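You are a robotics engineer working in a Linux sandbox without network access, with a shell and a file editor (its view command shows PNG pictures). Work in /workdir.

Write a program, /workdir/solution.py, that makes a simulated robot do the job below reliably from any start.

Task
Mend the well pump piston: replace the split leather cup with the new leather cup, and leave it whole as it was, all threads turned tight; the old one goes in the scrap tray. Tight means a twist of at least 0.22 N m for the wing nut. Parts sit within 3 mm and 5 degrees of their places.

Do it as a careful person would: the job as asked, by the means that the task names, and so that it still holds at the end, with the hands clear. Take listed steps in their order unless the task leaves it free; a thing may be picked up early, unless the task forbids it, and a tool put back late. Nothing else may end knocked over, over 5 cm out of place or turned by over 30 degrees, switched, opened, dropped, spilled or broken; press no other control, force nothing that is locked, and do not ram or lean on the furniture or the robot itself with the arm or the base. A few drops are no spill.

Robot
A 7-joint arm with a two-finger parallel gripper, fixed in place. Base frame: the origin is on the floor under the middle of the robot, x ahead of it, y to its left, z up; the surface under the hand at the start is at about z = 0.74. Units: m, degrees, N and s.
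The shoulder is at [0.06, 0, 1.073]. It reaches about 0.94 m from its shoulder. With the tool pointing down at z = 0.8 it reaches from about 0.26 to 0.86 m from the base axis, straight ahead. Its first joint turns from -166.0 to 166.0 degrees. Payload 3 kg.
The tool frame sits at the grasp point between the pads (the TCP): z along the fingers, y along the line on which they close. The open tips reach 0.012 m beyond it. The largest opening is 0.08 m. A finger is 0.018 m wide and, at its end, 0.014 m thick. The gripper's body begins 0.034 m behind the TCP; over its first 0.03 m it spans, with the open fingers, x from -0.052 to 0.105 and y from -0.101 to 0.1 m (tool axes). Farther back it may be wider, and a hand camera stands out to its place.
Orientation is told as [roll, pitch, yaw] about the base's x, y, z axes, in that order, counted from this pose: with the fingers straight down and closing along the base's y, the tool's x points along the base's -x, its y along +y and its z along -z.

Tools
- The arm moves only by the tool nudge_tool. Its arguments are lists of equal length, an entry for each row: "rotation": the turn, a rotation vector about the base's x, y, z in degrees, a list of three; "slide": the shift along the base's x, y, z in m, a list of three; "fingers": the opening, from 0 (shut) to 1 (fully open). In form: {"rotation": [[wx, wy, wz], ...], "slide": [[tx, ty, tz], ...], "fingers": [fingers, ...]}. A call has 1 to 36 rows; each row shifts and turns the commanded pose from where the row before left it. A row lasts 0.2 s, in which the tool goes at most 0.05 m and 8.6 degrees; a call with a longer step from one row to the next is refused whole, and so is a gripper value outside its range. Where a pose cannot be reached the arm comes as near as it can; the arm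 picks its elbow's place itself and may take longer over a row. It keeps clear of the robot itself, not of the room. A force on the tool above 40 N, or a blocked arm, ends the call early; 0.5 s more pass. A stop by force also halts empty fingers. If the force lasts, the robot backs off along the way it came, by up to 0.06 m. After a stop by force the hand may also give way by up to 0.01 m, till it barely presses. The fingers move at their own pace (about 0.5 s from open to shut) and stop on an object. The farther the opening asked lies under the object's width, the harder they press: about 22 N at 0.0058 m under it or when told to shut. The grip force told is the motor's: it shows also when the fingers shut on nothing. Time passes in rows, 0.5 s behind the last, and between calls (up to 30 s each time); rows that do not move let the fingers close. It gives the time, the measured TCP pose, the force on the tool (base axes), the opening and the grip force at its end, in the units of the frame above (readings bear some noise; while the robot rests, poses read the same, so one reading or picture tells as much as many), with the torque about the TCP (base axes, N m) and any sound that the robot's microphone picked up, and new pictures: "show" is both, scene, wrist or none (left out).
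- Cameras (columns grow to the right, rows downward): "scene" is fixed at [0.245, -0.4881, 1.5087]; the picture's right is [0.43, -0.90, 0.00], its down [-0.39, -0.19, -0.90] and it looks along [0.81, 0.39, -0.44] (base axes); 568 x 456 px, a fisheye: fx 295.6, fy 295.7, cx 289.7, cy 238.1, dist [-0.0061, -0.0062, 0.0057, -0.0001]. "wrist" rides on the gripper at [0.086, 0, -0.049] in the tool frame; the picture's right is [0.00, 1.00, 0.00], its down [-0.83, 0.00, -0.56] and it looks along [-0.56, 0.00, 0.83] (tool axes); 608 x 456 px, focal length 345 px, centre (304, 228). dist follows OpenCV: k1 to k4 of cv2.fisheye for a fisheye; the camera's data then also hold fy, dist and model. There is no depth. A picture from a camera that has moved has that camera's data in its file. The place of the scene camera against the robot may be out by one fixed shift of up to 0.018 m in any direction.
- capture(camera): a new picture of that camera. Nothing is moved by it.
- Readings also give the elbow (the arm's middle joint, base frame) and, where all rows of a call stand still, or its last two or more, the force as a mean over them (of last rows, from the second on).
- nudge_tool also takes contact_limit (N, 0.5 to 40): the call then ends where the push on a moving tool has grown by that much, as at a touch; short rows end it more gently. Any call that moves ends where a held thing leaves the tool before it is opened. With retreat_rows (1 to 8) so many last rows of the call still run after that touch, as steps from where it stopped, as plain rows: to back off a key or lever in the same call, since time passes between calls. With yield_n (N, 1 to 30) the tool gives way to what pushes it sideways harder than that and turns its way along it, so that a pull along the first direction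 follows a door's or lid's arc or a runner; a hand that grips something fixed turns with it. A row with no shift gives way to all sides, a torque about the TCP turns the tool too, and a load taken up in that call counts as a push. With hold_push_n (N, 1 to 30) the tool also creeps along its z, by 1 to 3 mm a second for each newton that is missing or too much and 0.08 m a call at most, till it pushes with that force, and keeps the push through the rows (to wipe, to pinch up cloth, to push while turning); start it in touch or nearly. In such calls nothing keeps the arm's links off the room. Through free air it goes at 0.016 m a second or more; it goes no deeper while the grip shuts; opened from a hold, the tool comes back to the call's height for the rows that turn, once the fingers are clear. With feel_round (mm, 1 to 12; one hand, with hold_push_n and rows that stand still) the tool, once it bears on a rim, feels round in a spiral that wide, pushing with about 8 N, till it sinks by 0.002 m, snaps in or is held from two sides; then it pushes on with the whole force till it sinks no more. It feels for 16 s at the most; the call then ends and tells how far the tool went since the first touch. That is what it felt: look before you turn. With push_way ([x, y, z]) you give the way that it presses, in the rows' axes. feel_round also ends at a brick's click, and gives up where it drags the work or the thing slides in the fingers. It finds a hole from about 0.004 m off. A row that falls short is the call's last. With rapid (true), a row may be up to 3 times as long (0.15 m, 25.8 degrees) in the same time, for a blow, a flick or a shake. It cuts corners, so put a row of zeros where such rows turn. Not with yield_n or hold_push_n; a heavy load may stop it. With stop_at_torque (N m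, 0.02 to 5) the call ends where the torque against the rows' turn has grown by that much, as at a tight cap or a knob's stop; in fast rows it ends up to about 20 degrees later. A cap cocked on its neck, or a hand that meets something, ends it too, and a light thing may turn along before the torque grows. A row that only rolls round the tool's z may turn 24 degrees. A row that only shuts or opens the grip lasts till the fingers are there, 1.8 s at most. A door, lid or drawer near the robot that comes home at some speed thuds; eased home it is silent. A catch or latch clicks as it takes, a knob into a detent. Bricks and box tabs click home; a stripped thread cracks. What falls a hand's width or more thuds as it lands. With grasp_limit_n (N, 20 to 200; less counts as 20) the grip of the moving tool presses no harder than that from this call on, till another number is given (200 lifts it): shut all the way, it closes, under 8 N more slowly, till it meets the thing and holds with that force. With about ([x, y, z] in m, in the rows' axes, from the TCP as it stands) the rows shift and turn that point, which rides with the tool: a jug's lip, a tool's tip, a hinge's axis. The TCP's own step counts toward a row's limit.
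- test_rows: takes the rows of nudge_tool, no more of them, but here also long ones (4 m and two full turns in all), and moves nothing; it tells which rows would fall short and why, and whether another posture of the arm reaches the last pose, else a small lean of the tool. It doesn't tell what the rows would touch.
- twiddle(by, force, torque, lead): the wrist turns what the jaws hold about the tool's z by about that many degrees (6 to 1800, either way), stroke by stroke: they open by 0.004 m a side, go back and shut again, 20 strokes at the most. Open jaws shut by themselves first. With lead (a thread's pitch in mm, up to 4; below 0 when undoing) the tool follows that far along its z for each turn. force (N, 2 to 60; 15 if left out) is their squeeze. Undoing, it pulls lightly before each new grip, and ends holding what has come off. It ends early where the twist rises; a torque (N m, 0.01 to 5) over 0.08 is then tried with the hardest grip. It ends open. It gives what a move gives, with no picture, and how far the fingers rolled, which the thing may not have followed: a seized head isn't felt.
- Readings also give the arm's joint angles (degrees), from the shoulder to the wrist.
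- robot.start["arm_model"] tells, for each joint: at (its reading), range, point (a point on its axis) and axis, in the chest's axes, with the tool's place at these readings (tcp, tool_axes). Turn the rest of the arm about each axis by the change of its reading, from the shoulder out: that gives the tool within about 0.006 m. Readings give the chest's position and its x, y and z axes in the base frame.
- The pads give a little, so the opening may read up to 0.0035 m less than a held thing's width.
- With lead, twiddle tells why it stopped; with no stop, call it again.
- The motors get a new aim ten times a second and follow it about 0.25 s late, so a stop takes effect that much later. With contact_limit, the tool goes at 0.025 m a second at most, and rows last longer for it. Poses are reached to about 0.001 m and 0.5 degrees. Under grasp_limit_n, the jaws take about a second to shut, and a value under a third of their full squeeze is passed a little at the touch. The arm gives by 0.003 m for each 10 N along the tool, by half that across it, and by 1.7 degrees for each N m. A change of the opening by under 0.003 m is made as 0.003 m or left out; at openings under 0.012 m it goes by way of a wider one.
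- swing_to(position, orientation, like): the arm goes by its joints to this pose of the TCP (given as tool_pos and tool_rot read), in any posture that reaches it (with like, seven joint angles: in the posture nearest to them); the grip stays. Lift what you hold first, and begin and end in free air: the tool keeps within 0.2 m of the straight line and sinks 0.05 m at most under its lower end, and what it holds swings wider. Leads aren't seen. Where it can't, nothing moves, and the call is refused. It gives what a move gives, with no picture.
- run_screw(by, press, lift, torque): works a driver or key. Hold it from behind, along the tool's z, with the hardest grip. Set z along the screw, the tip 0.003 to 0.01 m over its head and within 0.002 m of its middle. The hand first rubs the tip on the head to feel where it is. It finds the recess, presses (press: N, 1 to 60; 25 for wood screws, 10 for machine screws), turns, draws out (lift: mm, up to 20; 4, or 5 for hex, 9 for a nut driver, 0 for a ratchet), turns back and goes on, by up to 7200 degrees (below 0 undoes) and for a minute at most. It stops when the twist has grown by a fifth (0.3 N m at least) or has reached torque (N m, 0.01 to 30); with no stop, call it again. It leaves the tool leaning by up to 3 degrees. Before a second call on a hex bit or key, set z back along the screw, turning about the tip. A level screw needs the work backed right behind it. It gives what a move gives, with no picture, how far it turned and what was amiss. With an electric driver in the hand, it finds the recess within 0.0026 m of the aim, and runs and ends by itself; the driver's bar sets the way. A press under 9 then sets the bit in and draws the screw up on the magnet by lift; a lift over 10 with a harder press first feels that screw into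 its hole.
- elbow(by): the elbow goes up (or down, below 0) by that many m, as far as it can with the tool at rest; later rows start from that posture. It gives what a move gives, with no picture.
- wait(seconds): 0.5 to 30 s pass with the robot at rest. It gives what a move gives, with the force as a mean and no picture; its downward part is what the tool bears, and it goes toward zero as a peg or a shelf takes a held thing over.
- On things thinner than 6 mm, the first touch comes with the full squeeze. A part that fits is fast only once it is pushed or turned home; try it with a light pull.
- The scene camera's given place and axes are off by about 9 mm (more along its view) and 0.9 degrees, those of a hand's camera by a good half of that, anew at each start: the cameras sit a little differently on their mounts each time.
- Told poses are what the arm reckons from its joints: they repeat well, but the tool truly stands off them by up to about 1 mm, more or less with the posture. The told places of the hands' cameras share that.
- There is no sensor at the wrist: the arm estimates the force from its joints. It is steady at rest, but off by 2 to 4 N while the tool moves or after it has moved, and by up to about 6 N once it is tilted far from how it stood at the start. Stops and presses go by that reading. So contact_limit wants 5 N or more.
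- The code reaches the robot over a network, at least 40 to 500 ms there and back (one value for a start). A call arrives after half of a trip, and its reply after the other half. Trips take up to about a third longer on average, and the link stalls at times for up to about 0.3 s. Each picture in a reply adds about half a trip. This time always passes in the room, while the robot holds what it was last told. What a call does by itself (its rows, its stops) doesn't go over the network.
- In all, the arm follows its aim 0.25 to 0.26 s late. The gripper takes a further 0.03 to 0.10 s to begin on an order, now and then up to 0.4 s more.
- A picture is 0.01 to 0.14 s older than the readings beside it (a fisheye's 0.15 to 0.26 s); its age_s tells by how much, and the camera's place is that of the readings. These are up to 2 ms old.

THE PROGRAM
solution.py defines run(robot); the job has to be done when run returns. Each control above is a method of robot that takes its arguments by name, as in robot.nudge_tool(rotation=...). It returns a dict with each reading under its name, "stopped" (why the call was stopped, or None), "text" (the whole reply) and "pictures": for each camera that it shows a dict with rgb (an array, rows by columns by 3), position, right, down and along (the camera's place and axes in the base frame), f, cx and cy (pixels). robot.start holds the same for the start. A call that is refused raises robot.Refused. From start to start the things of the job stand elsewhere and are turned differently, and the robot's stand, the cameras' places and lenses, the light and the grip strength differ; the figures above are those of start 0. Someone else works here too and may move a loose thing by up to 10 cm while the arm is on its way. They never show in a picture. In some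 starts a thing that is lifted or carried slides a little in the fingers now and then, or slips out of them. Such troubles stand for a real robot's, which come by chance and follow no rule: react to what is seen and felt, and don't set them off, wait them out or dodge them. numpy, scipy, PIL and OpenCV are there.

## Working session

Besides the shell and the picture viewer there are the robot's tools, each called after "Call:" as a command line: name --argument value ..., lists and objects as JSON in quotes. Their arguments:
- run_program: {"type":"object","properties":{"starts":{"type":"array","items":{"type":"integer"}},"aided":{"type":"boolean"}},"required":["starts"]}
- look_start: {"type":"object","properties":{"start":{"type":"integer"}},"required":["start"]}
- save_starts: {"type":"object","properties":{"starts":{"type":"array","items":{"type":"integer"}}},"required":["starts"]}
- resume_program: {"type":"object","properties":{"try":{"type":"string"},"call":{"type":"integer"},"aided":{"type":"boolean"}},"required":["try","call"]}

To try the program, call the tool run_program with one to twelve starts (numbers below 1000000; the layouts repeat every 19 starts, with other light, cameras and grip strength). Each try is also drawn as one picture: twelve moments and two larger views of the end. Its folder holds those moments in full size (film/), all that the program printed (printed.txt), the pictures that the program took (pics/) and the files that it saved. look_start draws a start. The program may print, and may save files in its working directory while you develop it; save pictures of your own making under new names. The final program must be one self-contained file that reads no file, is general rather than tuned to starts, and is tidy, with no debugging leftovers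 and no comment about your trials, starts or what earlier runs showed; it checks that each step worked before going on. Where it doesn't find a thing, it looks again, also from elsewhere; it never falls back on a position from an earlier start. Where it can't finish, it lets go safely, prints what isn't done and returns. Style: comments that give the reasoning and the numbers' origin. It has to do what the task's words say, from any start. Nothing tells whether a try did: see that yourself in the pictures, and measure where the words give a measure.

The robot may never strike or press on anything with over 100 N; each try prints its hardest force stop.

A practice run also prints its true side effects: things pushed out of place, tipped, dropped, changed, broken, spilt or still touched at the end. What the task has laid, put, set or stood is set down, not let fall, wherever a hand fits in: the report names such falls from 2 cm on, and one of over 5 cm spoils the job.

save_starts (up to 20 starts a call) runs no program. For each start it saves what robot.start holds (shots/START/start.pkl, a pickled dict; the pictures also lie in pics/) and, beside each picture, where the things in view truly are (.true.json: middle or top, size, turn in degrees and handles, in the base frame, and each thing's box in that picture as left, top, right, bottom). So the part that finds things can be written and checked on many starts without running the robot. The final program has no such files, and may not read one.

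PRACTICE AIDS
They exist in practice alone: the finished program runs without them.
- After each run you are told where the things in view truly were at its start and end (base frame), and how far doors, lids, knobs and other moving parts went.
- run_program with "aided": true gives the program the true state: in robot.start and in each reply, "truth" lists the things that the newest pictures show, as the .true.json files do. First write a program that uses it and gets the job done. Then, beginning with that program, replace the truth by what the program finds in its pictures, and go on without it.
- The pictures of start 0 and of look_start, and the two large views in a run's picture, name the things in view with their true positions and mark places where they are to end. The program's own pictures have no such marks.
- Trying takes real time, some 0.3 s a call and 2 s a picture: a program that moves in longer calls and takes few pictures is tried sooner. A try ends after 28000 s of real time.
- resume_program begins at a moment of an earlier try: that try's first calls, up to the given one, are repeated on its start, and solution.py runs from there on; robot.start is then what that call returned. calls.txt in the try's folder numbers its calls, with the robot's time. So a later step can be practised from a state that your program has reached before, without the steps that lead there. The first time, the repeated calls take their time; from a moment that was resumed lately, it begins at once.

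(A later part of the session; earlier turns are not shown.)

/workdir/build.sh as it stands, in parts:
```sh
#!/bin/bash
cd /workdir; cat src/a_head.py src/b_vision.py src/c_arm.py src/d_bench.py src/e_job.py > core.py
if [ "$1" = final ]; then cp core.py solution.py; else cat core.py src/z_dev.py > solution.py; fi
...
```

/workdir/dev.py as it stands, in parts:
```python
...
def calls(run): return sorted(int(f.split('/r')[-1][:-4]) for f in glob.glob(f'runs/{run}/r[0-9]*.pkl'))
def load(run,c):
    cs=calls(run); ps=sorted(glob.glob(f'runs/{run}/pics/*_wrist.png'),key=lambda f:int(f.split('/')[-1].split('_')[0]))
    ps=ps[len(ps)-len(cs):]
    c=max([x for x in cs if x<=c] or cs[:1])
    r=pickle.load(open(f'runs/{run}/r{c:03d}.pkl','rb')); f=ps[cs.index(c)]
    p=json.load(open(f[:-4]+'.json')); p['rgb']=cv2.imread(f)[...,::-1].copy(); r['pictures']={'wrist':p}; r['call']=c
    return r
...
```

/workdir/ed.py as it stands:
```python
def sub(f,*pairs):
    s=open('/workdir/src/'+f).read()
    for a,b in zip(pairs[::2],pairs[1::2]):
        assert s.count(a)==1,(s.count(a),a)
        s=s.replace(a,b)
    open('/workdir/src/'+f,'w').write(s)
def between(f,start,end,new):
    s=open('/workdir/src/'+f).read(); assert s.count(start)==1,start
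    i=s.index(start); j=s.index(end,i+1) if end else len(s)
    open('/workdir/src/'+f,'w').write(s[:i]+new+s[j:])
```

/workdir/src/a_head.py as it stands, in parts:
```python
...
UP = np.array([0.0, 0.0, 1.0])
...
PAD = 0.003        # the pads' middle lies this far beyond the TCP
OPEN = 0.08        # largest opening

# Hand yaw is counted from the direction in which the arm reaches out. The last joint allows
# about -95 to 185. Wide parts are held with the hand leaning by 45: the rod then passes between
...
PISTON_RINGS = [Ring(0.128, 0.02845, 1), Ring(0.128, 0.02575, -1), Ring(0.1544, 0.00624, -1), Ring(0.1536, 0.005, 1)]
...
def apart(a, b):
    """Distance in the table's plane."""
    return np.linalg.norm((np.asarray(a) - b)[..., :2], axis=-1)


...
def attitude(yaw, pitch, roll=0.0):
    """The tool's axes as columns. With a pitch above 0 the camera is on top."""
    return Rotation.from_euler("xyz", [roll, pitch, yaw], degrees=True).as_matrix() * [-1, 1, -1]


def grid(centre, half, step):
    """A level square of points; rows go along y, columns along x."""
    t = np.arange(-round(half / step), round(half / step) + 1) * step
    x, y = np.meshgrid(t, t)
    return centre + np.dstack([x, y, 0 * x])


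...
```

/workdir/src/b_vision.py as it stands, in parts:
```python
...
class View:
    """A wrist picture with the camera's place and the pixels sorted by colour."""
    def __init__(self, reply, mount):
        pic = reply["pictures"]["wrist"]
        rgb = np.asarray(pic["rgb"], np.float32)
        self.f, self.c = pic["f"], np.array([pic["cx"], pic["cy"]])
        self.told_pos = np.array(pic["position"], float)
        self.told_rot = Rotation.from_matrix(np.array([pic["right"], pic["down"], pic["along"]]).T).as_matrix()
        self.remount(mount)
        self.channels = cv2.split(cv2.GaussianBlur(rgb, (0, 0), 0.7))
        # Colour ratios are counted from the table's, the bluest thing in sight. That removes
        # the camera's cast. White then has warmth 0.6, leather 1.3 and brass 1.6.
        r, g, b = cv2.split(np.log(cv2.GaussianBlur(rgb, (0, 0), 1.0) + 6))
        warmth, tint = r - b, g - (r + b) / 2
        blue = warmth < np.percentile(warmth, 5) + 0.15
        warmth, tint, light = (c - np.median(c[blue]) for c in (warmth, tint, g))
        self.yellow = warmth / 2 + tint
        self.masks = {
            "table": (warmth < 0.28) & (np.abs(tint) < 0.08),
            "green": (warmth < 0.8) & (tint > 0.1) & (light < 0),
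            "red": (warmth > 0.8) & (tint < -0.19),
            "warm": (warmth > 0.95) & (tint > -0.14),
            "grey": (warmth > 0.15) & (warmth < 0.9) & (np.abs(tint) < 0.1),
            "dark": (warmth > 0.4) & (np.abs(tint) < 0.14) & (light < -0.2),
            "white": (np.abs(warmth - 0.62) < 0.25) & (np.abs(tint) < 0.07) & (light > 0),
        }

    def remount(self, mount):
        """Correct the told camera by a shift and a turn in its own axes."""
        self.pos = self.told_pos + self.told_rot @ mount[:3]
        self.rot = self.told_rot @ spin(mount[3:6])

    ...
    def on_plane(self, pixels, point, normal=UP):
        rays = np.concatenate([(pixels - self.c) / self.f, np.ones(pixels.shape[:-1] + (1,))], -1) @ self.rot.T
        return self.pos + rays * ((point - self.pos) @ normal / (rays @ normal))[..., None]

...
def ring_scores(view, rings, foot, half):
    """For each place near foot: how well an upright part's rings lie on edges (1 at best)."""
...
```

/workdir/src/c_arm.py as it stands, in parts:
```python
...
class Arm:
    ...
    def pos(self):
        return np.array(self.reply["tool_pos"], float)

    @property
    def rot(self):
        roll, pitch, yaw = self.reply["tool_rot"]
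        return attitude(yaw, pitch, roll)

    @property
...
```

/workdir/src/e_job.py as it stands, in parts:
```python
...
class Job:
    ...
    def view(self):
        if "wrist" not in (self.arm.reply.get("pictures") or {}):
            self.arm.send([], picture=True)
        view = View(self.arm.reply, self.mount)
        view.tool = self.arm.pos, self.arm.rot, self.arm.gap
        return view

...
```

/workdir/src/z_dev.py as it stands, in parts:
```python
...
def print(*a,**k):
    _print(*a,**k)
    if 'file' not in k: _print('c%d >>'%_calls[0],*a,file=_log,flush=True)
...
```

```bash
cd /workdir && head -c 29000 src/e_job.py
```

```text
# --------------------------------------------------------------------------------------- job

class Part:
    def __init__(self, name, shape, seat):
        self.name, self.shape = name, shape
        self.seat = seat    # its foot's height over the table when it is on the rod
        self.state = "rod"  # or "table", "hand", "tray", "lost"
        self.foot = None    # where it was last seen off the rod
        self.yaw = 0.0      # of the nut's wings


class Job:
    def __init__(self, robot):
        self.arm = Arm(robot)
        self.mount = np.zeros(6)
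        self.piston = self.bench = self.tray = None
        self.nut = Part("wing nut", NUT, 0.14)
        self.upper = [self.nut, Part("follower", FOLLOWER, 0.114), Part("upper cup", CUP, 0.11),
                      Part("spacer", SPACER, 0.074)]
        self.old, self.new = Part("split cup", SPLIT_CUP, 0.07), Part("new cup", CUP, 0.07)
        self.new.state = "lost"
        self.parts = self.upper + [self.old, self.new]
        self.held = None                        # the part in the fingers,
        self.held_foot = self.held_axis = None  # and its pose in the tool frame
        self.steps = ([(part, self.park, "take off the") for part in self.upper]
                      + [(self.old, self.scrap, "scrap the")]
                      + [(part, self.fit, "fit the") for part in [self.new] + self.upper[::-1]])

    def do(self):
        self.survey()
        while self.steps:
            part, put, verb = self.steps[0]
            for _ in range(8):
                try:
                    self.take(part)
                    put(part)
                    break
                except Retry as why:
                    print(f"{verb} {part.name}: {why}; trying again")
                    self.recover(why)
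            else:
                raise GiveUp(f"the {part.name} failed too often")
            self.steps.pop(0)

    def recover(self, why):
        if isinstance(why, Dropped):
            part, self.held, self.arm.width = self.held, None, None
            part.state, part.foot = "lost", self.on_table(self.arm.pos)
        if self.held:
            self.park(self.held)

    def leave(self):
        """Set down what is still held and take the hand away."""
        try:
            if self.held:
                self.park(self.held)
        except (Retry, GiveUp):
            if self.arm.width:
                self.arm.touch(TABLE - self.arm.pos[2])
        self.arm.fingers(min(self.arm.gap + 0.012, OPEN))
        self.arm.rise(max(1.06 - self.arm.pos[2], 0))

    # ---- moving about

    def on_table(self, point):
        return np.array([point[0], point[1], self.piston[2]])

    def relief(self, without=None):
        posts = [(self.piston, p.shape.radius, p.seat + p.shape.height) if p.state == "rod"
                 else (p.foot, p.shape.radius, p.foot[2] - self.piston[2] + p.shape.height)
                 for p in self.parts if p is not without and p.state in ("rod", "table", "tray")]
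        return self.bench.relief(self.tray, posts)

    def body(self):
        """Points on the hand and on the held part, in the tool frame."""
        points = hand_points(self.arm.gap if self.held else self.arm.opening)
        if self.held:
            rim = circle(self.held_axis, 24) * self.held.shape.radius
            points = np.vstack([points, self.held_foot + rim, self.held_foot + rim / 3])
        return points

    def route(self, pos, yaw, pitch):
        """Poses that lead up, across and down to a pose, 2 cm clear of everything on the way.
        The way across is no higher than it has to be, so that a part that slips falls little."""
        start, yaw0, pitch0 = self.arm.pose
        s = np.linspace(0, 1, int(max(apart(pos, start) / 0.025, abs(yaw - yaw0) / 7.5, abs(pitch - pitch0) / 6)) + 2)
        pitches = pitch0 + s * (pitch - pitch0)
        if abs(yaw - yaw0) > 75:  # leaning, the wrist cannot point every way
            pitches = pitch0 * np.maximum(1 - 2 * s, 0) + pitch * np.maximum(2 * s - 1, 0)
        yaws = yaw0 + s * (yaw - yaw0)
        places = np.array([heading(azimuth(start) + t * (azimuth(pos) - azimuth(start)))
                           * (apart(start, 0) + t * (apart(pos, 0) - apart(start, 0))) for t in s])
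        need = np.zeros(len(s))
        if self.bench:
            # A loose part may have been moved anywhere, so the table counts as that high.
            relief, body = np.maximum(self.bench.grown(self.relief(), 0.02), 0.028), self.body()
            need = np.array([self.bench.shortfall(relief, p + body @ attitude(a, b).T) + 0.015
                             for p, a, b in zip(places, yaws, pitches)])
        need[0], need[-1] = max(need[0], start[2]), max(need[-1], pos[2])
        for i in range(len(s)):  # a string pulled taut over the heights needed
            for k in range(i + 1, len(s)):
                places[i:k + 1, 2] = np.maximum(places[i:k + 1, 2], np.linspace(need[i], need[k], k - i + 1))
        poses = list(zip(places, yaws, pitches))
        return poses[:1] + poses + poses[-1:] + [(pos, yaw, pitch)]

    def go(self, pos, yaw, pitch, picture=False):
        if not self.arm.follow(self.route(pos, yaw, pitch), rest=2, picture=picture):
            self.arm.rise(0.03)
            raise Retry("the arm was stopped on its way")

    def view(self):
        if "wrist" not in (self.arm.reply.get("pictures") or {}):
            self.arm.send([], picture=True)
        view = View(self.arm.reply, self.mount)
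        view.tool = self.arm.pos, self.arm.rot, self.arm.gap
        return view

    def look_from(self, pos, yaw, pitch):
        self.go(pos, yaw, pitch, picture=True)
        return self.view()

    def look_at(self, point, height):
        """Look down on a point with the TCP that high above it. With the hand leaning, the
        camera looks 11 degrees ahead of straight down, from 0.026 ahead of the TCP."""
        point = point * np.r_[[np.clip(apart(point, 0), 0.45, 0.82) / apart(point, 0)] * 2, 1]
        yaw = azimuth(point) + LEAN_YAW
        return self.look_from(point + (0.03 + 0.15 * height) * heading(yaw) + height * UP, yaw, LEAN)

    @staticmethod
    def pose_for(pads, yaw, pitch):
        """The pose that has the middle between the pads at this point."""
        return pads - PAD * attitude(yaw, pitch)[:, 2], yaw, pitch

    def pose_with(self, foot, yaw, pitch):
        """The pose that has the held part's foot at this point."""
        return foot - attitude(yaw, pitch) @ self.held_foot, yaw, pitch

    def held_height(self):
        return (self.arm.pos + self.arm.rot @ self.held_foot)[2] - self.piston[2]

    def choose(self, options, points, without=None):
        """Of (cost, pose) options, the best in reach at which these points on the hand are
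        clear of everything. Nothing overhangs in the map, so the way down is then clear too."""
        relief = self.relief(without)
        margins = [(extra, self.bench.grown(relief, margin))
                   for margin, extra in ((0.02, 0), (0.012, 0.3), (0.007, 0.8), (0.004, 2), (0.002, 4))]
        ranked = []
        for cost, (pos, yaw, pitch) in options:
            placed = pos + points @ attitude(yaw, pitch).T
            for extra, grown in margins:
                if self.bench.shortfall(grown, placed) < -0.002:
                    ranked.append((cost + extra, (pos, yaw, pitch)))
                    break
        for _, pose in sorted(ranked, key=lambda r: r[0])[:40]:
            if self.arm.reaches(self.route(*pose)):
                return pose
        return None

    # ---- finding things

    def survey(self):
        """Find the piston, calibrate the camera on it and map the table around it."""
        views = [self.view()]
        guess = self.find_piston(views)
        out = azimuth(guess)
        # Stay over the leaflet's height until the hand is above the piston. From 4 cm over the
        # wings, four sides and two leaning views fix all six errors of the mount.
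        close = [self.look_from(guess + z * UP, out + yaw, pitch)
                 for z, yaw, pitch in ((0.31, LEAN_YAW, LEAN), (0.205, LEAN_YAW, LEAN), (0.205, 175, 0),
                                       (0.205, 105, 0), (0.205, 30, 0), (0.205, -60, 0))]
        self.mount, self.piston, error = calibrate(close, guess)
        if error > 0.6:
            raise GiveUp("the piston does not look as it should")
        views += close
        for view in views:
            view.remount(self.mount)
            view.masks["card"] = self.card_mask(view)
        self.bench = Bench(self.piston, views)
        self.nut.foot = self.piston + self.nut.seat * UP
        self.nut.yaw = wing_yaw(close[1], self.nut.foot)
        for view in views:
            self.note_tray(view)
        self.locate(self.new, views)

    def find_piston(self, views):
        """Look closer at whatever may be the stand; failing that, sweep along the table."""
        start = azimuth(self.arm.pos)
        sweep = [0.68 * heading(start + a) + TABLE * UP for a in (0, 30, -30, 60, -60, 90, -90, 120, -120)]
        places = find_stands(views[0])[:2]
        while places or sweep:
            if places:
                place = places.pop(0)
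            else:
                place = sweep.pop(0)
                if not any(view.has("table", grid(place, 0.2, 0.02)).any() for view in views):
                    continue
            views.append(self.look_at(place, 0.36))
            for stand in find_stands(views[-1])[:2]:
                score, foot = best_match(views[-1], PISTON_RINGS, stand, 0.08)
                if score > 0.3 and 0.4 < apart(foot, 0) < 0.9:
                    # Two more views show the table in front of the piston and to both sides.
                    for side in (-0.17, 0.17):
                        views.append(self.look_at(foot - 0.1 * heading(azimuth(foot))
                                                  + side * heading(azimuth(foot) + 90), 0.4))
                    return foot
        raise GiveUp("the piston was not found")

    @staticmethod
    def card_mask(view):
        """The leaflet's pixels: large white patches, the fingers left out, drawings filled in."""
        pos, rot, gap = view.tool
        white = view.masks["white"].astype(np.uint8)
        for s in (-1, 1):
            finger = np.array([[x, s * (gap / 2 + y), z] for x in (-0.015, 0.015)
                               for y, z in ((-0.006, 0.018), (0.022, 0.018), (-0.006, -0.03), (0.036, -0.03))])
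            cv2.fillPoly(white, [cv2.convexHull(view.project(pos + finger @ rot.T).astype(np.int32))], 0)
        card = np.zeros_like(white)
        for outline in view.blobs(cv2.morphologyEx(white, cv2.MORPH_CLOSE, np.ones((5, 5), np.uint8)), 2500):
            cv2.fillPoly(card, [cv2.convexHull(outline)], 1)
        return card > 0

    def note_tray(self, view):
        found = find_tray(view, self.piston[2])
        if found and apart(found[1], self.piston) < 0.6:
            self.tray = found[1:]
        return found is not None

    def spot(self, view, part, near, half):
        """The best sighting of the part upright on the table, as (score, foot)."""
        shape = part.shape
        places, scores = ring_scores(view, shape.rings, self.on_table(near), half)
        scores[(apart(places, self.piston) < 0.03) | (self.bench.fixed[self.bench.cells(places)] > 0.06)] = 0
        for other in self.parts:
            if other is not part and other.state in ("table", "tray"):
                scores[apart(places, other.foot) < 0.02] = 0
        for _ in range(5):
            score, foot = scores.max(), places.reshape(-1, 3)[scores.argmax()]
            a, b = shape.rings[:2]
            face = foot + a.height * UP + (a.radius + b.radius) / 2 * circle(UP, 36)
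            if view.has(shape.colour, face).mean() > 0.5:
                return score, foot
            scores[apart(places, foot) < 0.01] = 0
        return 0.0, None

    def locate(self, part, views=()):
        """Find a part whose place is not known: in these views, on the rod, or around where it was."""
        def found(views):
            score, foot, view = max((self.spot(view, part, view.pos, 0.4) + (view,) for view in views),
                                    key=lambda s: s[0])
            self.trace("found", part, score, foot)
            if score > 0.35:
                part.state, part.foot, part.yaw = "table", foot, wing_yaw(view, foot)
            return score > 0.35

        if views and found(views):
            return
        near = self.piston if part.foot is None else self.on_table(part.foot)
        self.arm.opening = OPEN
        if part.foot is not None and apart(near, self.piston) < 0.05 and self.on_rod(part):
            part.state = "rod"
            return
        for height, away, ways in ((0.2, 0, [0]), (0.3, 0.12, [180, 60, -60]), (0.36, 0.3, [120, -120, 60, -60])):
            for way in ways:
                view = self.look_at(near + away * heading(azimuth(near) + way), height)
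                self.note_tray(view)
                if found([view]):
                    return
        raise GiveUp(f"the {part.name} was not found")

    def on_rod(self, part):
        """Look whether the part sits in its place on the rod."""
        seat = self.piston + part.seat * UP
        view = self.look_from(*self.pose_for(seat + (part.shape.grip + 0.07) * UP,
                                             azimuth(seat) + LEAN_YAW, LEAN))
        rings = [ring for ring in part.shape.rings if ring.radius > 0.008]  # the rod hides the bore
        score, _ = best_match(view, rings, seat, 0.002)
        self.trace("on_rod", part, score)
        return score > 0.35

    # ---- taking

    def take(self, part):
        if part.state == "lost":
            self.locate(part)
        if part.state != "rod":
            self.pick(part)
        elif part is self.nut:
            self.unscrew()
        else:
            self.lift_off(part)

    def close_on(self, part, foot):
        """Grip the upright part near foot, and measure where it sits in the hand."""
        if not self.arm.grip(part.shape.width, picture=True):
            self.arm.fingers(max(self.arm.gap, part.shape.width) + 0.012)
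            self.arm.rise(0.04)
            raise Retry("the fingers missed it")
        if part.state != "rod":  # on the rod, it stays where it is
            view = self.view()
            foot = foot + self.arm.rot[:, 1] * ((self.arm.pos - foot) @ self.arm.rot[:, 1])  # the fingers centre it
            foot, _, share = fit_part(view, part.shape.rings, foot, UP, view.across(foot))
            self.trace("gripped", part, share, foot)
        self.hold(part, foot)

    def hold(self, part, foot):
        self.held, part.state = part, "hand"
        self.held_foot, self.held_axis = (foot - self.arm.pos) @ self.arm.rot, UP @ self.arm.rot
        self.held_skew = part.yaw - self.arm.pose[1]

    def lower_hand(self, pos, yaw, pitch):
        """From straight above, go down to a gripping pose."""
        self.arm.settle(np.array([pos[0], pos[1], self.arm.pos[2]]), yaw, pitch)
        if self.arm.touch(pos[2] - self.arm.pos[2], 10) and self.arm.pos[2] > pos[2] + 0.002:
            self.arm.rise(0.04)
            raise Retry("the hand met something on its way down")
        self.arm.settle(pos, yaw, pitch)

    def rod_yaw(self, part):
        """The hand's yaw at the rod. The follower is held from above, its palm clear of the leaflet."""
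        return azimuth(self.piston) + (LEAN_YAW if part.shape.pitch else YAW_MAX)

    def lift_off(self, part):
        shape, seat = part.shape, self.piston + part.seat * UP
        pos, yaw, pitch = self.pose_for(seat + shape.grip * UP, self.rod_yaw(part), shape.pitch)
        self.arm.opening = shape.width + 0.016
        self.go(pos + 0.03 * UP, yaw, pitch)
        self.lower_hand(pos, yaw, pitch)
        self.close_on(part, seat)
        if self.arm.touch(ROD_TOP - part.seat + 0.005, 15) and self.held_height() < ROD_TOP:
            self.slide_down(part)
            raise Retry("it stuck on the rod")

    def pick(self, part):
        """Take a part from the table. It is looked at last from just above, since it may have
        been moved. Where the hand does not fit at its usual lean, the part is first brought out."""
        shape = part.shape
        opening = self.arm.opening = shape.width + 0.012
        for _ in range(3):
            out = azimuth(part.foot)
            if part is self.nut:
                # The wings clear the fingers while they are less than 44 degrees askew.
                yaws = [(abs(skew) / 40, part.yaw - out + turn + skew)
                        for turn in range(-540, 541, 180) for skew in range(-30, 31, 10)]
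            else:
                yaws = [(0, yaw) for yaw in range(YAW_MIN, YAW_MAX + 1, 10)]
            options = [(cost + abs(yaw - LEAN_YAW) / 600 + (pitch != shape.pitch) * (1 + abs(pitch) / 200),
                        self.grip_pose(part, out + yaw, pitch))
                       for cost, yaw in yaws if YAW_MIN <= yaw <= YAW_MAX for pitch in (45, 30, 15, 0, -15)]
            pose = self.choose(options, hand_points(opening), part)
            if pose is None:
                raise GiveUp(f"the hand cannot get at the {part.name}")
            pos, yaw, pitch = pose
            # The camera sits beside the fingers: bring it over the part, so that height errors do not count.
            view = self.look_from(pos + 0.05 * UP + 0.06 * min(1 - pitch / LEAN, 1) * heading(yaw), yaw, pitch)
            score, foot = self.spot(view, part, part.foot, 0.03)
            self.trace("spot", part, score, foot, yaw - out, pitch)
            if score < 0.4:
                part.state = "lost"
                raise Retry("it is not where it was")
            foot, _, _ = fit_part(view, shape.rings, foot, UP, np.eye(3)[:2])
            moved, part.foot = apart(foot, part.foot), foot
            if part is self.nut:
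                correction = (wing_yaw(view, foot) - part.yaw + 90) % 180 - 90
                part.yaw += correction
                moved, yaw = moved + 0.0002 * abs(correction), yaw + correction
            if moved < 0.004:
                break
        pos, yaw, pitch = self.grip_pose(part, yaw, pitch)
        self.go(pos + 0.04 * UP, yaw, pitch)
        self.lower_hand(pos, yaw, pitch)
        self.close_on(part, part.foot)

    def grip_pose(self, part, yaw, pitch):
        """On the table, the fingers' corners, 0.009 from the pads' middle both ways, must stay above it."""
        corner = 0.009 * (np.cos(np.radians(pitch)) + abs(np.sin(np.radians(pitch))))
        return self.pose_for(part.foot + max(part.shape.grip, corner + 0.0015) * UP, yaw, pitch)

    # ---- putting

    def held_pitch(self):
        """The hand's lean at which the held part is upright."""
        return np.degrees(np.arctan2(self.held_axis[0], -self.held_axis[2]))

    def check_hold(self):
        """Measure anew how the part sits in the fingers. Returns whether it was made out."""
        view, rings, rot = self.view(), self.held.shape.rings, self.arm.rot
        foot, axis = self.arm.pos + rot @ self.held_foot, rot @ self.held_axis
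        new_foot, new_axis, share = fit_part(view, rings, foot, axis, view.across(foot))
        self.trace("hold", self.held, share, (new_foot - foot) @ rot * 1000)
        return share > 0.4

    def let_go(self, state):
        part, self.held = self.held, None
        part.state, part.foot = state, self.on_table(self.arm.pos + self.arm.rot @ self.held_foot)
        part.yaw = self.arm.pose[1] + self.held_skew
        self.arm.fingers(part.shape.width + 0.01)

    def free_places(self):
        """Places to park a part, the best first: roomy, near the piston and easy to reach."""
        bench = self.bench
        taken = ~bench.free | (self.relief() > 0)
        if self.tray:
            taken |= bench.box(*self.tray, TRAY_SIZE + 0.06)
        if self.new.state == "table":
            taken |= apart(bench.points, self.new.foot) < 0.06
        room = cv2.distanceTransform((~taken).astype(np.uint8), cv2.DIST_L2, 5)[::8, ::8] * bench.CELL
        points = bench.points[::8, ::8]
        # At 0.17 from the piston the hand fits every way round.
        cost = (np.abs(apart(points, self.piston) - 0.17) + 6 * np.maximum(0.16 - apart(points, self.piston), 0) + 6 * np.maximum(0.09 - room, 0)
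                + 6 * np.maximum(np.abs(apart(points, 0) - 0.6) - 0.15, 0))
        return points[room > 0.045][np.argsort(cost[room > 0.045])]

    def park(self, part):
        pitch = self.held_pitch()
        for place in self.free_places()[:60:3]:
            pose = self.choose([(abs(yaw - LEAN_YAW) / 400, self.pose_with(place, azimuth(place) + yaw, pitch))
                                for yaw in range(80, 161, 20)], self.body())
            if pose:
                break
        else:
            raise GiveUp("there is no room on the table")
        self.go(pose[0] + 0.02 * UP, *pose[1:], picture=True)
        self.check_hold()
        if not self.arm.touch(-0.026) or self.held_height() > 0.012:
            raise Retry("it did not come to rest on the table")
        self.trace("parked", part, self.held_height())
        self.let_go("table")

    def scrap(self, part):
        """Set the part down in the tray. The hand is righted a little to clear the tray's rim,
        so the part touches with one side first and tips flat when let go."""
        for near, height in ([(self.tray[0], 0.2)] * 2 if self.tray else []) + [
                (self.piston + 0.25 * heading(azimuth(self.piston) + way), 0.36) for way in (-90, -150, 150, 90)]:
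            if self.note_tray(self.look_at(near, height)) and height < 0.3:
                break
        middle, out = self.tray[0], azimuth(self.tray[0])
        options = []
        for tip in (0, 10, 20, 30):
            foot = middle + (TRAY_FLOOR + part.shape.radius * np.sin(np.radians(tip))) * UP
            options += [(abs(yaw - LEAN_YAW) / 400 + tip / 50, self.pose_with(foot, out + yaw, self.held_pitch() - tip))
                        for yaw in range(YAW_MIN, YAW_MAX + 1, 10)]
        pose = self.choose(options, hand_points(part.shape.width + 0.01))
        if pose is None:
            raise GiveUp("the hand cannot get into the tray")
        self.trace("tray", part, middle, pose[1] - out, pose[2])
        self.go(pose[0] + 0.03 * UP, *pose[1:])
        if self.arm.touch(-0.034) and self.arm.pos[2] > pose[0][2] + 0.01:
            raise Retry("it did not come to rest in the tray")
        self.let_go("tray")
        view = self.look_at(middle, 0.2)
        self.note_tray(view)
        inside = self.bench.points[self.bench.box(*self.tray, TRAY_SIZE - 0.01)] + 0.015 * UP
        self.trace("in tray", part, view.has("dark", inside).mean())
        if view.has("dark", inside).mean() < 0.1:  # the cup covers a fifth of the tray
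            part.state = "lost"
            raise Retry("it is not in the tray")

    def fit(self, part):
        """Bring the part over the rod and lower it into its place."""
        pitch = self.held_pitch()
        if abs(pitch - part.shape.pitch) > 7:
            self.park(part)
            self.pick(part)
            pitch = self.held_pitch()
        yaw = self.rod_yaw(part)
        self.go(*self.pose_with(self.piston + (ROD_TOP + 0.015) * UP, yaw, pitch), picture=True)
        self.check_hold()
        self.arm.settle(*self.pose_with(self.piston + (ROD_TOP + 0.006) * UP, yaw, pitch))
        if part is self.nut:
            self.start_thread()
            self.tighten()
        else:
            self.slide_down(part)
            if not self.on_rod(part):
                part.state = "lost"
                raise Retry("it is not in its place")

    def slide_down(self, part):
        """Lower the held part to its seat and let go. If it bears on the rod's end, feel for the bore."""
        for _ in range(3):
            self.arm.touch(part.seat - self.held_height() - 0.004)
            self.trace("down", part, self.held_height() - part.seat)
            if self.held_height() < part.seat + 0.002:
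                self.let_go("rod")
                return
            self.arm.send([], rest=2, hold_push_n=8, feel_round=4, push_way=[0, 0, -1])
        raise Retry("it does not go down the rod")

    # ---- the wing nut
    # It is gripped by its hub with the wings across the fingers and turned half a turn at a time.
    # When the hub slips under load, the wings come to bear on the fingers and carry the twist.

    def look_at_nut(self):
        """Measure the height of the nut on the rod and the direction of its wings."""
        view, nut = self.view(), self.nut
        heights = nut.seat + np.arange(-0.001, 0.015, 0.001)
        foot = self.piston + max(heights, key=lambda h: best_match(view, NUT.rings, self.piston + h * UP, 0.0008)[0]) * UP
        foot, _, share = fit_part(view, NUT.rings, foot, UP, [UP, self.arm.rot[:, 1]])
        if share < 0.4:
            nut.state = "lost"
            raise Retry("it is not on the rod")
        nut.foot, nut.yaw = self.piston + (foot[2] - self.piston[2]) * UP, wing_yaw(view, foot)
        self.trace("nut", nut, share, foot[2] - self.piston[2], (nut.yaw - self.arm.pose[1] + 90) % 180 - 90)

    def grip_nut(self, lowest_yaw):
        """Swing the open hand to where it lies across the wings, from this yaw on, and shut it."""
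        def pose():
            yaw = out + lowest_yaw + (self.nut.yaw - out - lowest_yaw) % 180
            return self.pose_for(self.nut.foot + NUT.grip * UP, yaw, 0)

        def swing(picture):
            pos, yaw, _ = pose()
            now = self.arm.pose[1]
            self.arm.follow([(pos, y, 0) for y in np.linspace(now, yaw, int(abs(yaw - now) / 7.5) + 2)[1:]],
                            rest=2, picture=picture)

        out = azimuth(self.piston)
        self.arm.fingers(OPEN)
        swing(True)
        self.look_at_nut()
        swing(False)
        self.arm.settle(*pose())
        if not self.arm.grip(NUT.width):
            self.arm.fingers(OPEN)
            raise Retry("the fingers missed its hub")

    def stroke(self, to_yaw, per_row, **options):
        """Turn the gripped nut until the hand has this yaw. Returns False if the twist stopped it."""
        before = self.arm.pose[1]
        done = self.arm.screw(azimuth(self.piston) + to_yaw - before, per_row, **options)
        self.nut.yaw += self.arm.pose[1] - before
        self.nut.foot = self.nut.foot + (self.arm.pose[1] - before) / 360 * THREAD * UP
        return done

    def nut_is_free(self):
        """Pull lightly: a nut on the thread holds the hand back."""
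        before = self.arm.pos[2]
        self.arm.touch(0.005)
        return self.arm.pos[2] > before + 0.003

    def unscrew(self):
        nut, out = self.nut, azimuth(self.piston)
        self.arm.opening = OPEN
        pos, yaw, _ = self.pose_for(nut.foot + NUT.grip * UP, out + YAW_MIN + (nut.yaw - out - YAW_MIN) % 180, 0)
        self.go(pos + 0.03 * UP, yaw, 0)
        self.lower_hand(pos, yaw, 0)
        for _ in range(20):  # the thread above the nut is six turns long
            self.grip_nut(YAW_MIN)
            self.stroke(135, 10, stop_at_torque=3)
            self.hold(nut, nut.foot)
            if self.nut_is_free():
                return
            self.held, nut.state = None, "rod"
        raise GiveUp("the wing nut does not come off")

    def start_thread(self):
        """Turn the nut on the rod's end under a light push until it holds against a pull."""
        self.arm.touch(-0.013)
        self.trace("nut down", self.nut, self.held_height() - ROD_TOP)
        self.nut.foot, self.nut.yaw = self.piston + self.held_height() * UP, self.arm.pose[1] + self.held_skew
        self.stroke(YAW_MIN, 8, hold_push_n=6, stop_at_torque=0.8)
        self.trace("nut turned", self.nut, self.held_height() - ROD_TOP)
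        if self.nut_is_free():
            raise Retry("the thread did not catch")
        self.held, self.nut.state = None, "rod"

    def tighten(self):
        """Run the nut down and twist it to about three times the 0.22 N m asked, because the
        torque reading errs by 0.1 to 0.2 N m."""
        for _ in range(24):
            self.grip_nut(YAW_MAX - 180)
            seated = self.nut.foot[2] - self.piston[2] < self.nut.seat + THREAD
            idle = self.arm.twist
            if self.stroke(-45, 5 if seated else 10, stop_at_torque=0.55):
                continue
            # A stop lets the twist go. Build it up again in small steps, reading it at rest.
            while self.arm.twist - idle < 0.75 and self.arm.pose[1] - azimuth(self.piston) > YAW_MIN:
                self.arm.screw(-3, 3)
                self.trace("inc", self.nut, self.arm.twist - idle)
            held = self.arm.twist
            self.arm.fingers(OPEN, picture=True)
            twist = held - self.arm.twist
            self.look_at_nut()
            
```

```bash
cd /workdir && tail -c +29001 src/e_job.py
```

```text
self.trace("twist", self.nut, twist, held)
            if twist > 0.5:
                if self.nut.foot[2] - self.piston[2] > self.nut.seat + 0.0015:
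                    raise Retry("it jams before it is home")
                return
        raise GiveUp("the wing nut does not get tight")

    def trace(self, *a):
        pass


def run(robot):
    job = Job(robot)
    try:
        job.do()
        print("Done: the new cup is in, the wing nut is tight and the split cup is in the tray.")
    except (GiveUp, Retry, robot.Refused) as why:
        print(f"Not finished: {why}. Still to do:", ", ".join(f"{verb} {part.name}" for part, _, verb in job.steps))
    job.leave()
```

```bash
cd /workdir && cat t3.py t4.py t5.py; ls runs | tail -30; cat runs/016_start0/log.txt | cut -c1-200 | head -90
```

```text
from dev import *; from core import *
import re
for s in [0,1,2,3,4,5,6,7,8,9,10,13]:
    run=f'016_start{s}'; r=load(run,1); v=View(r,np.zeros(6))
    T=np.array([x for x in r['truth'] if x['name']=='wing nut'][0]['centre']); T[2]=0.74
    st=[(round(v.table_share(o),2),int(cv2.contourArea(o)),round(float(apart(v.on_plane(o.mean(0),TABLE*UP),T)),3)) for o in v.blobs(v.masks['green'],60)]
    sc=[]
    for d in (-0.02,-0.01,0,0.01,0.02):
        v.remount(np.array([0,0,d,0,0,0])); a,p=best_match(v,PISTON_RINGS,T,0.08); b,p2=best_match(v,PISTON_RINGS[:2],T,0.08); sc.append('%.2f/%.2f%s'%(a,b,'' if apart(p,T)<0.02 else '!'))
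    print(s,sorted(st,key=lambda x:-x[0])[:3],sc)
from dev import *; from core import *
import re,os
SH={'new cup':CUP,'upper cup':CUP,'spacer':SPACER,'follower':FOLLOWER,'wing nut':NUT}
def cal(run):
    f=f'runs/{run}/cal.pkl'
    if not os.path.exists(f):
        c0=int(re.search(r'c(\d+) t\d+ found new',open(f'runs/{run}/log.txt').read())[1])
        rs=[load(run,c) for c in calls(run) if c<=c0][-6:]
        T=np.array([x for x in rs[0]['truth'] if x['name']=='wing nut'][0]['centre']); T[2]=0.74
        pickle.dump(calibrate([View(r,np.zeros(6)) for r in rs],T),open(f,'wb'))
    return pickle.load(open(f,'rb'))
def tool(r): return np.array(r['tool_pos']),attitude(r['tool_rot'][2],r['tool_rot'][1],r['tool_rot'][0])
if __name__=='__main__':
  out={}
  for s in [0,1,2,3,4,7,8,9,10,13]:
    run=f'016_start{s}'; M,P,e=cal(run); g=None
    for l in open(f'runs/{run}/log.txt'):
        m=re.match(r'c(\d+) t\d+ (gripped|hold) (\D+) [\d.]+ (\[.*?\]) +TRUE (\[.*?\]) tilt (\d+)',l)
        if not m: continue
        r=load(run,int(m[1])); v=View(r,M); p,R=tool(r); sh=SH.get(m[3]); tr=(np.array(eval(m[5]))-p)@R
        if m[2]=='gripped':
            foot=np.array(eval(m[4])); f,_,sr=fit_part(v,sh.rings,foot,UP,np.eye(3)); g=(m[3],(f-p)@R,UP@R,sr,tr,(f-foot)@R)
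        elif g and g[0]==m[3]:
            f0=p+R@g[1]; ray=(f0+sh.rings[0].height*UP-v.pos); ray/=np.linalg.norm(ray); ac=np.cross(R[:,1],ray)
            f,_,sr=fit_part(v,sh.rings,f0,R@g[2],np.eye(3)); d=(f-f0)*1000
            out.setdefault(m[3].split()[-1],[]).append('%d: ray %.1f ac %.1f y %.1f sh %.2f>%.2f T%s t%s'%(s,d@ray,d@ac,d@R[:,1],g[3],sr,((tr-g[4])*1000).round().astype(int).tolist(),m[6])); g=None
  for k,v in out.items():
    print(k); print('\n'.join(' | '.join(v[i:i+2]) for i in range(0,len(v),2)))
from t4 import *
for s in [0,1,2,3,4,7,8,9,10,13]:
    run=f'016_start{s}'; A=[];b=[]
    for c in calls(run):
        r=load(run,c); p,R=tool(r); A.append(np.hstack([R,np.eye(3)])); b.append(np.array(r['pictures']['wrist']['position'])-p)
    x,*_=np.linalg.lstsq(np.vstack(A),np.concatenate(b),rcond=None); res=(np.vstack(A)@x-np.concatenate(b))*1000
    c0=int(re.search(r'c(\d+) t\d+ found new',open(f'runs/{run}/log.txt').read())[1])
    rs=[load(run,c) for c in calls(run) if c<=c0][-6:]
    T=np.array([x for x in rs[0]['truth'] if x['name']=='wing nut'][0]['centre']); T[2]=0.74
    M,P,e=cal(run)
    for r in rs:
        p,R=tool(r); r['pictures']['wrist']['position']=p+R@[0.086,0,-0.049]
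    M2,P2,e2=calibrate([View(r,np.zeros(6)) for r in rs],T)
    print(s,(x*1000).round(1),'rms %.2f max %.2f'%(res.std(),abs(res).max()),'cam',((P-T)*1000).round(1),'%.3f'%e,'tool',((P2-T)*1000).round(1),'%.3f'%e2)
011_start14
012_start14
013_start14
014_start0
014_start1
014_start10
014_start11
014_start13
014_start14
014_start16
014_start3
014_start6
014_start7
014_start8
014_start9
015_start0
015_start11
015_start13
016_start0
016_start1
016_start10
016_start13
016_start2
016_start3
016_start4
016_start5
016_start6
016_start7
016_start8
016_start9
c10 t47 found new cup 0.7737 [0.3421, 0.347, 0.74]  TRUE [0.541, 0.371, 0.859] tilt 0 yaw -45.0
c14 t69 nut wing nut 0.8264 0.1402 -0.3925  TRUE [0.541, 0.371, 0.893] tilt 0 yaw -45.0
c20 t88 nut wing nut 0.7708 0.1412 -1.309  TRUE [0.541, 0.371, 0.894] tilt 0 yaw 168.0
c28 t108 nut wing nut 0.7778 0.1422 -0.2388  TRUE [0.541, 0.371, 0.895] tilt 0 yaw -11.0
c34 t126 nut wing nut 0.7639 0.143 -0.3456  TRUE [0.541, 0.371, 0.895] tilt 0 yaw 169.0
c40 t144 nut wing nut 0.7917 0.1439 -0.2341  TRUE [0.541, 0.371, 0.896] tilt 0 yaw -10.0
c46 t162 nut wing nut 0.7639 0.1446 -0.4599  TRUE [0.541, 0.371, 0.897] tilt 0 yaw 169.0
c53 t181 nut wing nut 0.7569 0.1455 -0.4583  TRUE [0.541, 0.371, 0.898] tilt 0 yaw -11.0
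c61 t202 nut wing nut 0.7778 0.1463 -0.7595  TRUE [0.541, 0.371, 0.899] tilt 0 yaw 169.0
c71 t224 nut wing nut 0.7708 0.1473 -0.1889  TRUE [0.541, 0.371, 0.9] tilt 0 yaw -11.0
c79 t246 nut wing nut 0.7708 0.1483 -0.1037  TRUE [0.541, 0.371, 0.901] tilt 0 yaw 170.0
c85 t264 nut wing nut 0.7569 0.149 -0.2485  TRUE [0.541, 0.371, 0.902] tilt 0 yaw -11.0
c91 t282 nut wing nut 0.7708 0.15 -0.9463  TRUE [0.541, 0.371, 0.902] tilt 0 yaw 169.0
c100 t300 hold wing nut 0.7639 [0.7496, 0.0205, 0.8927]  TRUE [0.421, 0.491, 0.771] tilt 0 yaw -13.0
c101 t303 parked wing nut 0.0015  TRUE [0.421, 0.491, 0.753] tilt 0 yaw -13.0
c109 t324 hold follower 0.7037 [1.1, -0.8, 1.1]  TRUE [0.484, 0.211, 0.773] tilt 1 yaw -112.0
c110 t327 parked follower 0.0001  TRUE [0.484, 0.211, 0.753] tilt 0 yaw -112.0
c118 t349 hold upper cup 0.7766 [0.3, 0.1, 0.4]  TRUE [0.601, 0.191, 0.769] tilt 0 yaw -61.0
c119 t351 parked upper cup 0  TRUE [0.601, 0.191, 0.749] tilt 0 yaw -61.0
c132 t382 hold spacer 0.442 [0.0382, 0.7844, 0.0747]  TRUE [0.301, 0.491, 0.778] tilt 0 yaw -20.0
c133 t385 parked spacer 0.0002  TRUE [0.301, 0.491, 0.758] tilt 0 yaw -20.0
c144 t412 tray split cup [0.8073, 0.1943, 0.74] 170 25.1  TRUE [0.756, 0.237, 0.933] tilt 0 yaw -66.0
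c145 SLIDE split cup [-0.5  0.9  0.1] tilt 0 -> 20 z 0.800 gap 0.0557 ['show']
c148 t426 in tray split cup 0.2208  TRUE [0.809, 0.195, 0.753] tilt 0 yaw -17.0
c150 t432 spot new cup 0.8387 [0.3407, 0.3474, 0.74] 100 45  TRUE [0.34, 0.348, 0.749] tilt 0 yaw -173.0
c155 t442 gripped new cup 0.828 [0.3406, 0.3469, 0.7399]  TRUE [0.34, 0.348, 0.749] tilt 0 yaw -173.0
c156 t447 hold new cup 0.7219 [-0.0251, 0.6439, -0.0135]  TRUE [0.54, 0.371, 0.918] tilt 0 yaw -165.0
c161 t459 down new cup -0.0003  TRUE [0.541, 0.372, 0.819] tilt 0 yaw -165.0
c163 t463 on_rod new cup 0.8328  TRUE [0.54, 0.371, 0.819] tilt 0 yaw -164.0
c165 t469 spot spacer 0.8427 [0.3033, 0.4893, 0.74] 120 45  TRUE [0.302, 0.491, 0.758] tilt 0 yaw -20.0
c168 t477 gripped spacer 0.5106 [0.3037, 0.4879, 0.7398]  TRUE [0.302, 0.49, 0.758] tilt 0 yaw -19.0
c169 t481 hold spacer 0.4191 [-0.4739, -0.4582, -0.6375]  TRUE [0.54, 0.373, 0.925] tilt 1 yaw -40.0
c172 t486 down spacer 0.0803  TRUE [0.541, 0.373, 0.911] tilt 1 yaw -41.0
c173 STOP stopped in row 2: it sank and bears again, or is held from two sides; the commanded pose is now the measured one [0.5405, 0.3712, 0.8492]
c174 t494 down spacer 0.0022  TRUE [0.541, 0.371, 0.832] tilt 1 yaw -41.0
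c175 STOP stopped in row 2: it sank and bears again, or is held from two sides; the commanded pose is now the measured one [0.5404, 0.3706, 0.8489]
c176 t502 down spacer 0.0018  TRUE [0.541, 0.371, 0.832] tilt 1 yaw -41.0
c178 t506 on_rod spacer 0.815  TRUE [0.541, 0.371, 0.832] tilt 0 yaw -41.0
c180 t514 spot upper cup 0.856 [0.6025, 0.1904, 0.74] 50 45  TRUE [0.601, 0.191, 0.749] tilt 0 yaw -61.0
c187 t527 gripped upper cup 0.8474 [0.6038, 0.1896, 0.7399]  TRUE [0.603, 0.191, 0.749] tilt 0 yaw -61.0
c188 t534 hold upper cup 0.5155 [0.9, 1.7, 1.4]  TRUE [0.542, 0.369, 0.921] tilt 4 yaw 26.0
c191 t538 down upper cup 0.0421  TRUE [0.542, 0.369, 0.903] tilt 5 yaw 26.0
c192 STOP stopped in row 2: it sank and bears again, or is held from two sides; the commanded pose is now the measured one [0.5386, 0.3725, 0.8654]
c192 SLIDE upper cup [ 0.3 -0.4 -0.2] tilt 5 -> 2 z 0.865 gap 0.0549 ['show', 'hold_push_n', 'feel_round', 'push_way']
c193 t546 down upper cup -0.0013  TRUE [0.541, 0.372, 0.86] tilt 2 yaw 26.0
c195 t551 on_rod upper cup 0.8126  TRUE [0.541, 0.372, 0.859] tilt 0 yaw 26.0
c197 t556 spot follower 0.7966 [0.4847, 0.2101, 0.74] 120 0  TRUE [0.484, 0.211, 0.753] tilt 0 yaw -112.0
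c204 t569 gripped follower 0.6343 [0.4852, 0.2101, 0.7397]  TRUE [0.484, 0.211, 0.753] tilt 0 yaw -112.0
c205 t574 hold follower 0.7454 [-0.5, 1.7, -0.5]  TRUE [0.54, 0.369, 0.921] tilt 0 yaw -41.0
c208 t581 down follower -0.0005  TRUE [0.541, 0.371, 0.867] tilt 0 yaw -41.0
c210 t588 on_rod follower 0.6234  TRUE [0.541, 0.371, 0.867] tilt 0 yaw -41.0
c212 t593 spot wing nut 0.7969 [0.4212, 0.4903, 0.74] 120.2 0  TRUE [0.421, 0.491, 0.753] tilt 0 yaw -13.0
c218 t605 gripped wing nut 0.7708 [0.4212, 0.4899, 0.74]  TRUE [0.421, 0.491, 0.753] tilt 0 yaw -13.0
c219 t610 hold wing nut 0.7708 [-0.3297, 0.9384, -0.367]  TRUE [0.541, 0.37, 0.922] tilt 0 yaw 34.0
c223 t616 nut down wing nut -0.0027  TRUE [0.541, 0.371, 0.903] tilt 0 yaw 39.0
c224 t624 nut turned wing nut -0.004  TRUE [0.541, 0.371, 0.902] tilt 0 yaw 129.0
c227 t634 nut wing nut 0.5347 0.1493 4.012  TRUE [0.541, 0.371, 0.902] tilt 0 yaw 129.0
c232 t650 nut wing nut 0.5139 0.1484 2.472  TRUE [0.541, 0.371, 0.901] tilt 0 yaw -8.0
c239 t669 nut wing nut 0.5556 0.1476 -0.0129  TRUE [0.541, 0.371, 0.9] tilt 0 yaw 169.0
c245 t687 nut wing nut 0.5556 0.1469 0.0414  TRUE [0.541, 0.371, 0.899] tilt 0 yaw -11.0
c252 t706 nut wing nut 0.5556 0.146 -0.1277  TRUE [0.541, 0.371, 0.899] tilt 0 yaw 169.0
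c261 t728 nut wing nut 0.5278 0.1453 0.3622  TRUE [0.541, 0.371, 0.898] tilt 0 yaw -11.0
c266 t745 nut wing nut 0.5625 0.1443 0.1895  TRUE [0.541, 0.371, 0.897] tilt 0 yaw 169.0
c272 t763 nut wing nut 0.5486 0.1431 -0.0888  TRUE [0.541, 0.371, 0.896] tilt 0 yaw -11.0
c278 t781 nut wing nut 0.5417 0.1422 0.5756  TRUE [0.541, 0.371, 0.895] tilt 0 yaw 169.0
c287 t803 nut wing nut 0.5625 0.1417 0.1673  TRUE [0.541, 0.371, 0.894] tilt 0 yaw -10.0
c295 t827 nut wing nut 0.5278 0.1406 0.2633  TRUE [0.541, 0.371, 0.893] tilt 0 yaw 169.0
c302 t849 nut wing nut 0.6458 0.14 29.56  TRUE [0.541, 0.371, 0.893] tilt 0 yaw 24.0
c306 t858 inc wing nut 0.33  TRUE [0.541, 0.371, 0.893] tilt 0 yaw 14.0
c307 t859 inc wing nut 0.71  TRUE [0.541, 0.371, 0.893] tilt 0 yaw 12.0
c308 t860 inc wing nut 0.77  TRUE [0.541, 0.371, 0.893] tilt 0 yaw 9.0
c309 t862 nut wing nut 0.7153 0.14 37.91  TRUE [0.541, 0.371, 0.893] tilt 0 yaw 9.0
c309 t862 twist wing nut 0.83 1  TRUE [0.541, 0.371, 0.893] tilt 0 yaw 9.0
c309 >> Done: the new cup is in, the wing nut is tight and the split cup is in the tray.
```

```bash
cd /workdir && cat > e1.py <<'EOF'
from ed import *
sub('a_head.py','OPEN = 0.08        # largest opening\n','OPEN = 0.08        # largest opening\nCAMERA = np.array([0.086, 0.0, -0.049])  # the wrist camera in the tool frame, as given\n',
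'''def grid(centre, half, step):''','''def tool_frame(reply):
    roll, pitch, yaw = reply["tool_rot"]
    return np.array(reply["tool_pos"], float), attitude(yaw, pitch, roll)


def grid(centre, half, step):''')
sub('b_vision.py','''        self.told_pos = np.array(pic["position"], float)
''','''        # The camera's place is reckoned from the tool's, so that both share the same errors.
        (self.tool_pos, self.tool_rot), self.gap = tool_frame(reply), reply["finger_gap"]
        self.told_pos = self.tool_pos + self.tool_rot @ CAMERA
''')
sub('c_arm.py','''        return np.array(self.reply["tool_pos"], float)

    @property
    def rot(self):
        roll, pitch, yaw = self.reply["tool_rot"]
        return attitude(yaw, pitch, roll)
''','''        return tool_frame(self.reply)[0]

    @property
    def rot(self):
        return tool_frame(self.reply)[1]
''')
sub('e_job.py','''        view = View(self.arm.reply, self.mount)
        view.tool = self.arm.pos, self.arm.rot, self.arm.gap
        return view
''','''        return View(self.arm.reply, self.mount)
''','''        pos, rot, gap = view.tool
''','''        pos, rot, gap = view.tool_pos, view.tool_rot, view.gap
''')
EOF
python e1.py && ./build.sh && rm -f runs/016_*/cal.pkl && cat > t6.py <<'EOF'
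from dev import *; from core import *
import time
for s in [0,1,2,3,4,5,6,7,8,9,10,13]:
    run=f'016_start{s}'; cs=calls(run)[:3]
    T=np.array([x for x in load(run,1)['truth'] if x['name']=='wing nut'][0]['centre']); T[2]=0.74
    for c in cs[:2]:
        r=load(run,c); v=View(r,np.zeros(6)); sc=[]; t=time.time()
        ctr=v.on_plane(v.c,0.868*UP); ctr[2]=0.74
        for d in (-0.02,-0.01,0,0.01,0.02):
            v.remount(np.array([0,0,d,0,0,0])); P,S=ring_scores(v,PISTON_RINGS[:2],ctr,0.16); near=apart(P,T)<0.02
            sc.append('%.2f/%.2f'%(S[near].max(initial=0),S[~near].max()))
        print(s,c,'%.2f'%apart(ctr,T),sc,'%.1fs'%(time.time()-t))
EOF
python t6.py
```

```text
0 1 0.49 ['0.00/0.13', '0.00/0.13', '0.00/0.13', '0.00/0.13', '0.00/0.12'] 0.4s
0 2 0.05 ['0.55/0.14', '0.64/0.15', '0.51/0.15', '0.28/0.18', '0.13/0.18'] 0.4s
1 1 0.01 ['0.19/0.16', '0.36/0.16', '0.65/0.14', '0.71/0.14', '0.49/0.15'] 0.4s
1 2 0.20 ['0.00/0.13', '0.00/0.13', '0.00/0.15', '0.00/0.15', '0.00/0.15'] 0.3s
2 2 0.01 ['0.19/0.16', '0.52/0.16', '0.71/0.16', '0.61/0.16', '0.28/0.16'] 0.3s
2 3 0.20 ['0.00/0.14', '0.00/0.17', '0.00/0.17', '0.00/0.16', '0.00/0.15'] 0.3s
3 1 0.53 ['0.00/0.10', '0.00/0.13', '0.00/0.13', '0.00/0.11', '0.00/0.11'] 0.3s
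3 2 0.01 ['0.22/0.15', '0.49/0.13', '0.69/0.13', '0.64/0.14', '0.36/0.15'] 0.4s
4 1 0.01 ['0.34/0.14', '0.67/0.15', '0.73/0.14', '0.51/0.14', '0.20/0.15'] 0.3s
4 2 0.20 ['0.05/0.14', '0.04/0.13', '0.04/0.13', '0.09/0.13', '0.09/0.15'] 0.3s
5 2 0.00 ['0.37/0.16', '0.68/0.19', '0.73/0.20', '0.51/0.19', '0.21/0.17'] 0.3s
5 3 0.36 ['0.00/0.16', '0.00/0.15', '0.00/0.14', '0.00/0.15', '0.00/0.16'] 0.3s
6 2 0.01 ['0.25/0.16', '0.17/0.16', '0.36/0.16', '0.60/0.15', '0.66/0.15'] 0.4s
6 3 0.20 ['0.00/0.14', '0.00/0.13', '0.00/0.14', '0.00/0.15', '0.00/0.15'] 0.3s
7 2 0.01 ['0.58/0.16', '0.70/0.16', '0.57/0.14', '0.25/0.15', '0.17/0.18'] 0.3s
7 3 0.43 ['0.00/0.14', '0.00/0.14', '0.00/0.15', '0.00/0.15', '0.00/0.15'] 0.3s
8 2 0.02 ['0.20/0.13', '0.42/0.13', '0.69/0.12', '0.72/0.13', '0.44/0.14'] 0.3s
8 3 0.20 ['0.11/0.12', '0.31/0.12', '0.41/0.15', '0.42/0.20', '0.35/0.19'] 0.3s
9 2 0.00 ['0.24/0.14', '0.55/0.15', '0.69/0.16', '0.57/0.18', '0.27/0.19'] 0.3s
9 3 0.20 ['0.00/0.13', '0.00/0.12', '0.00/0.13', '0.00/0.14', '0.00/0.13'] 0.3s
10 2 0.01 ['0.24/0.14', '0.16/0.13', '0.46/0.14', '0.70/0.14', '0.65/0.16'] 0.4s
10 3 0.29 ['0.00/0.14', '0.00/0.15', '0.00/0.17', '0.00/0.16', '0.00/0.14'] 0.4s
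13 1 0.02 ['0.20/0.18', '0.28/0.17', '0.60/0.16', '0.69/0.16', '0.49/0.16'] 0.4s
13 2 0.20 ['0.00/0.15', '0.00/0.17', '0.00/0.18', '0.00/0.17', '0.00/0.19'] 0.3s
```

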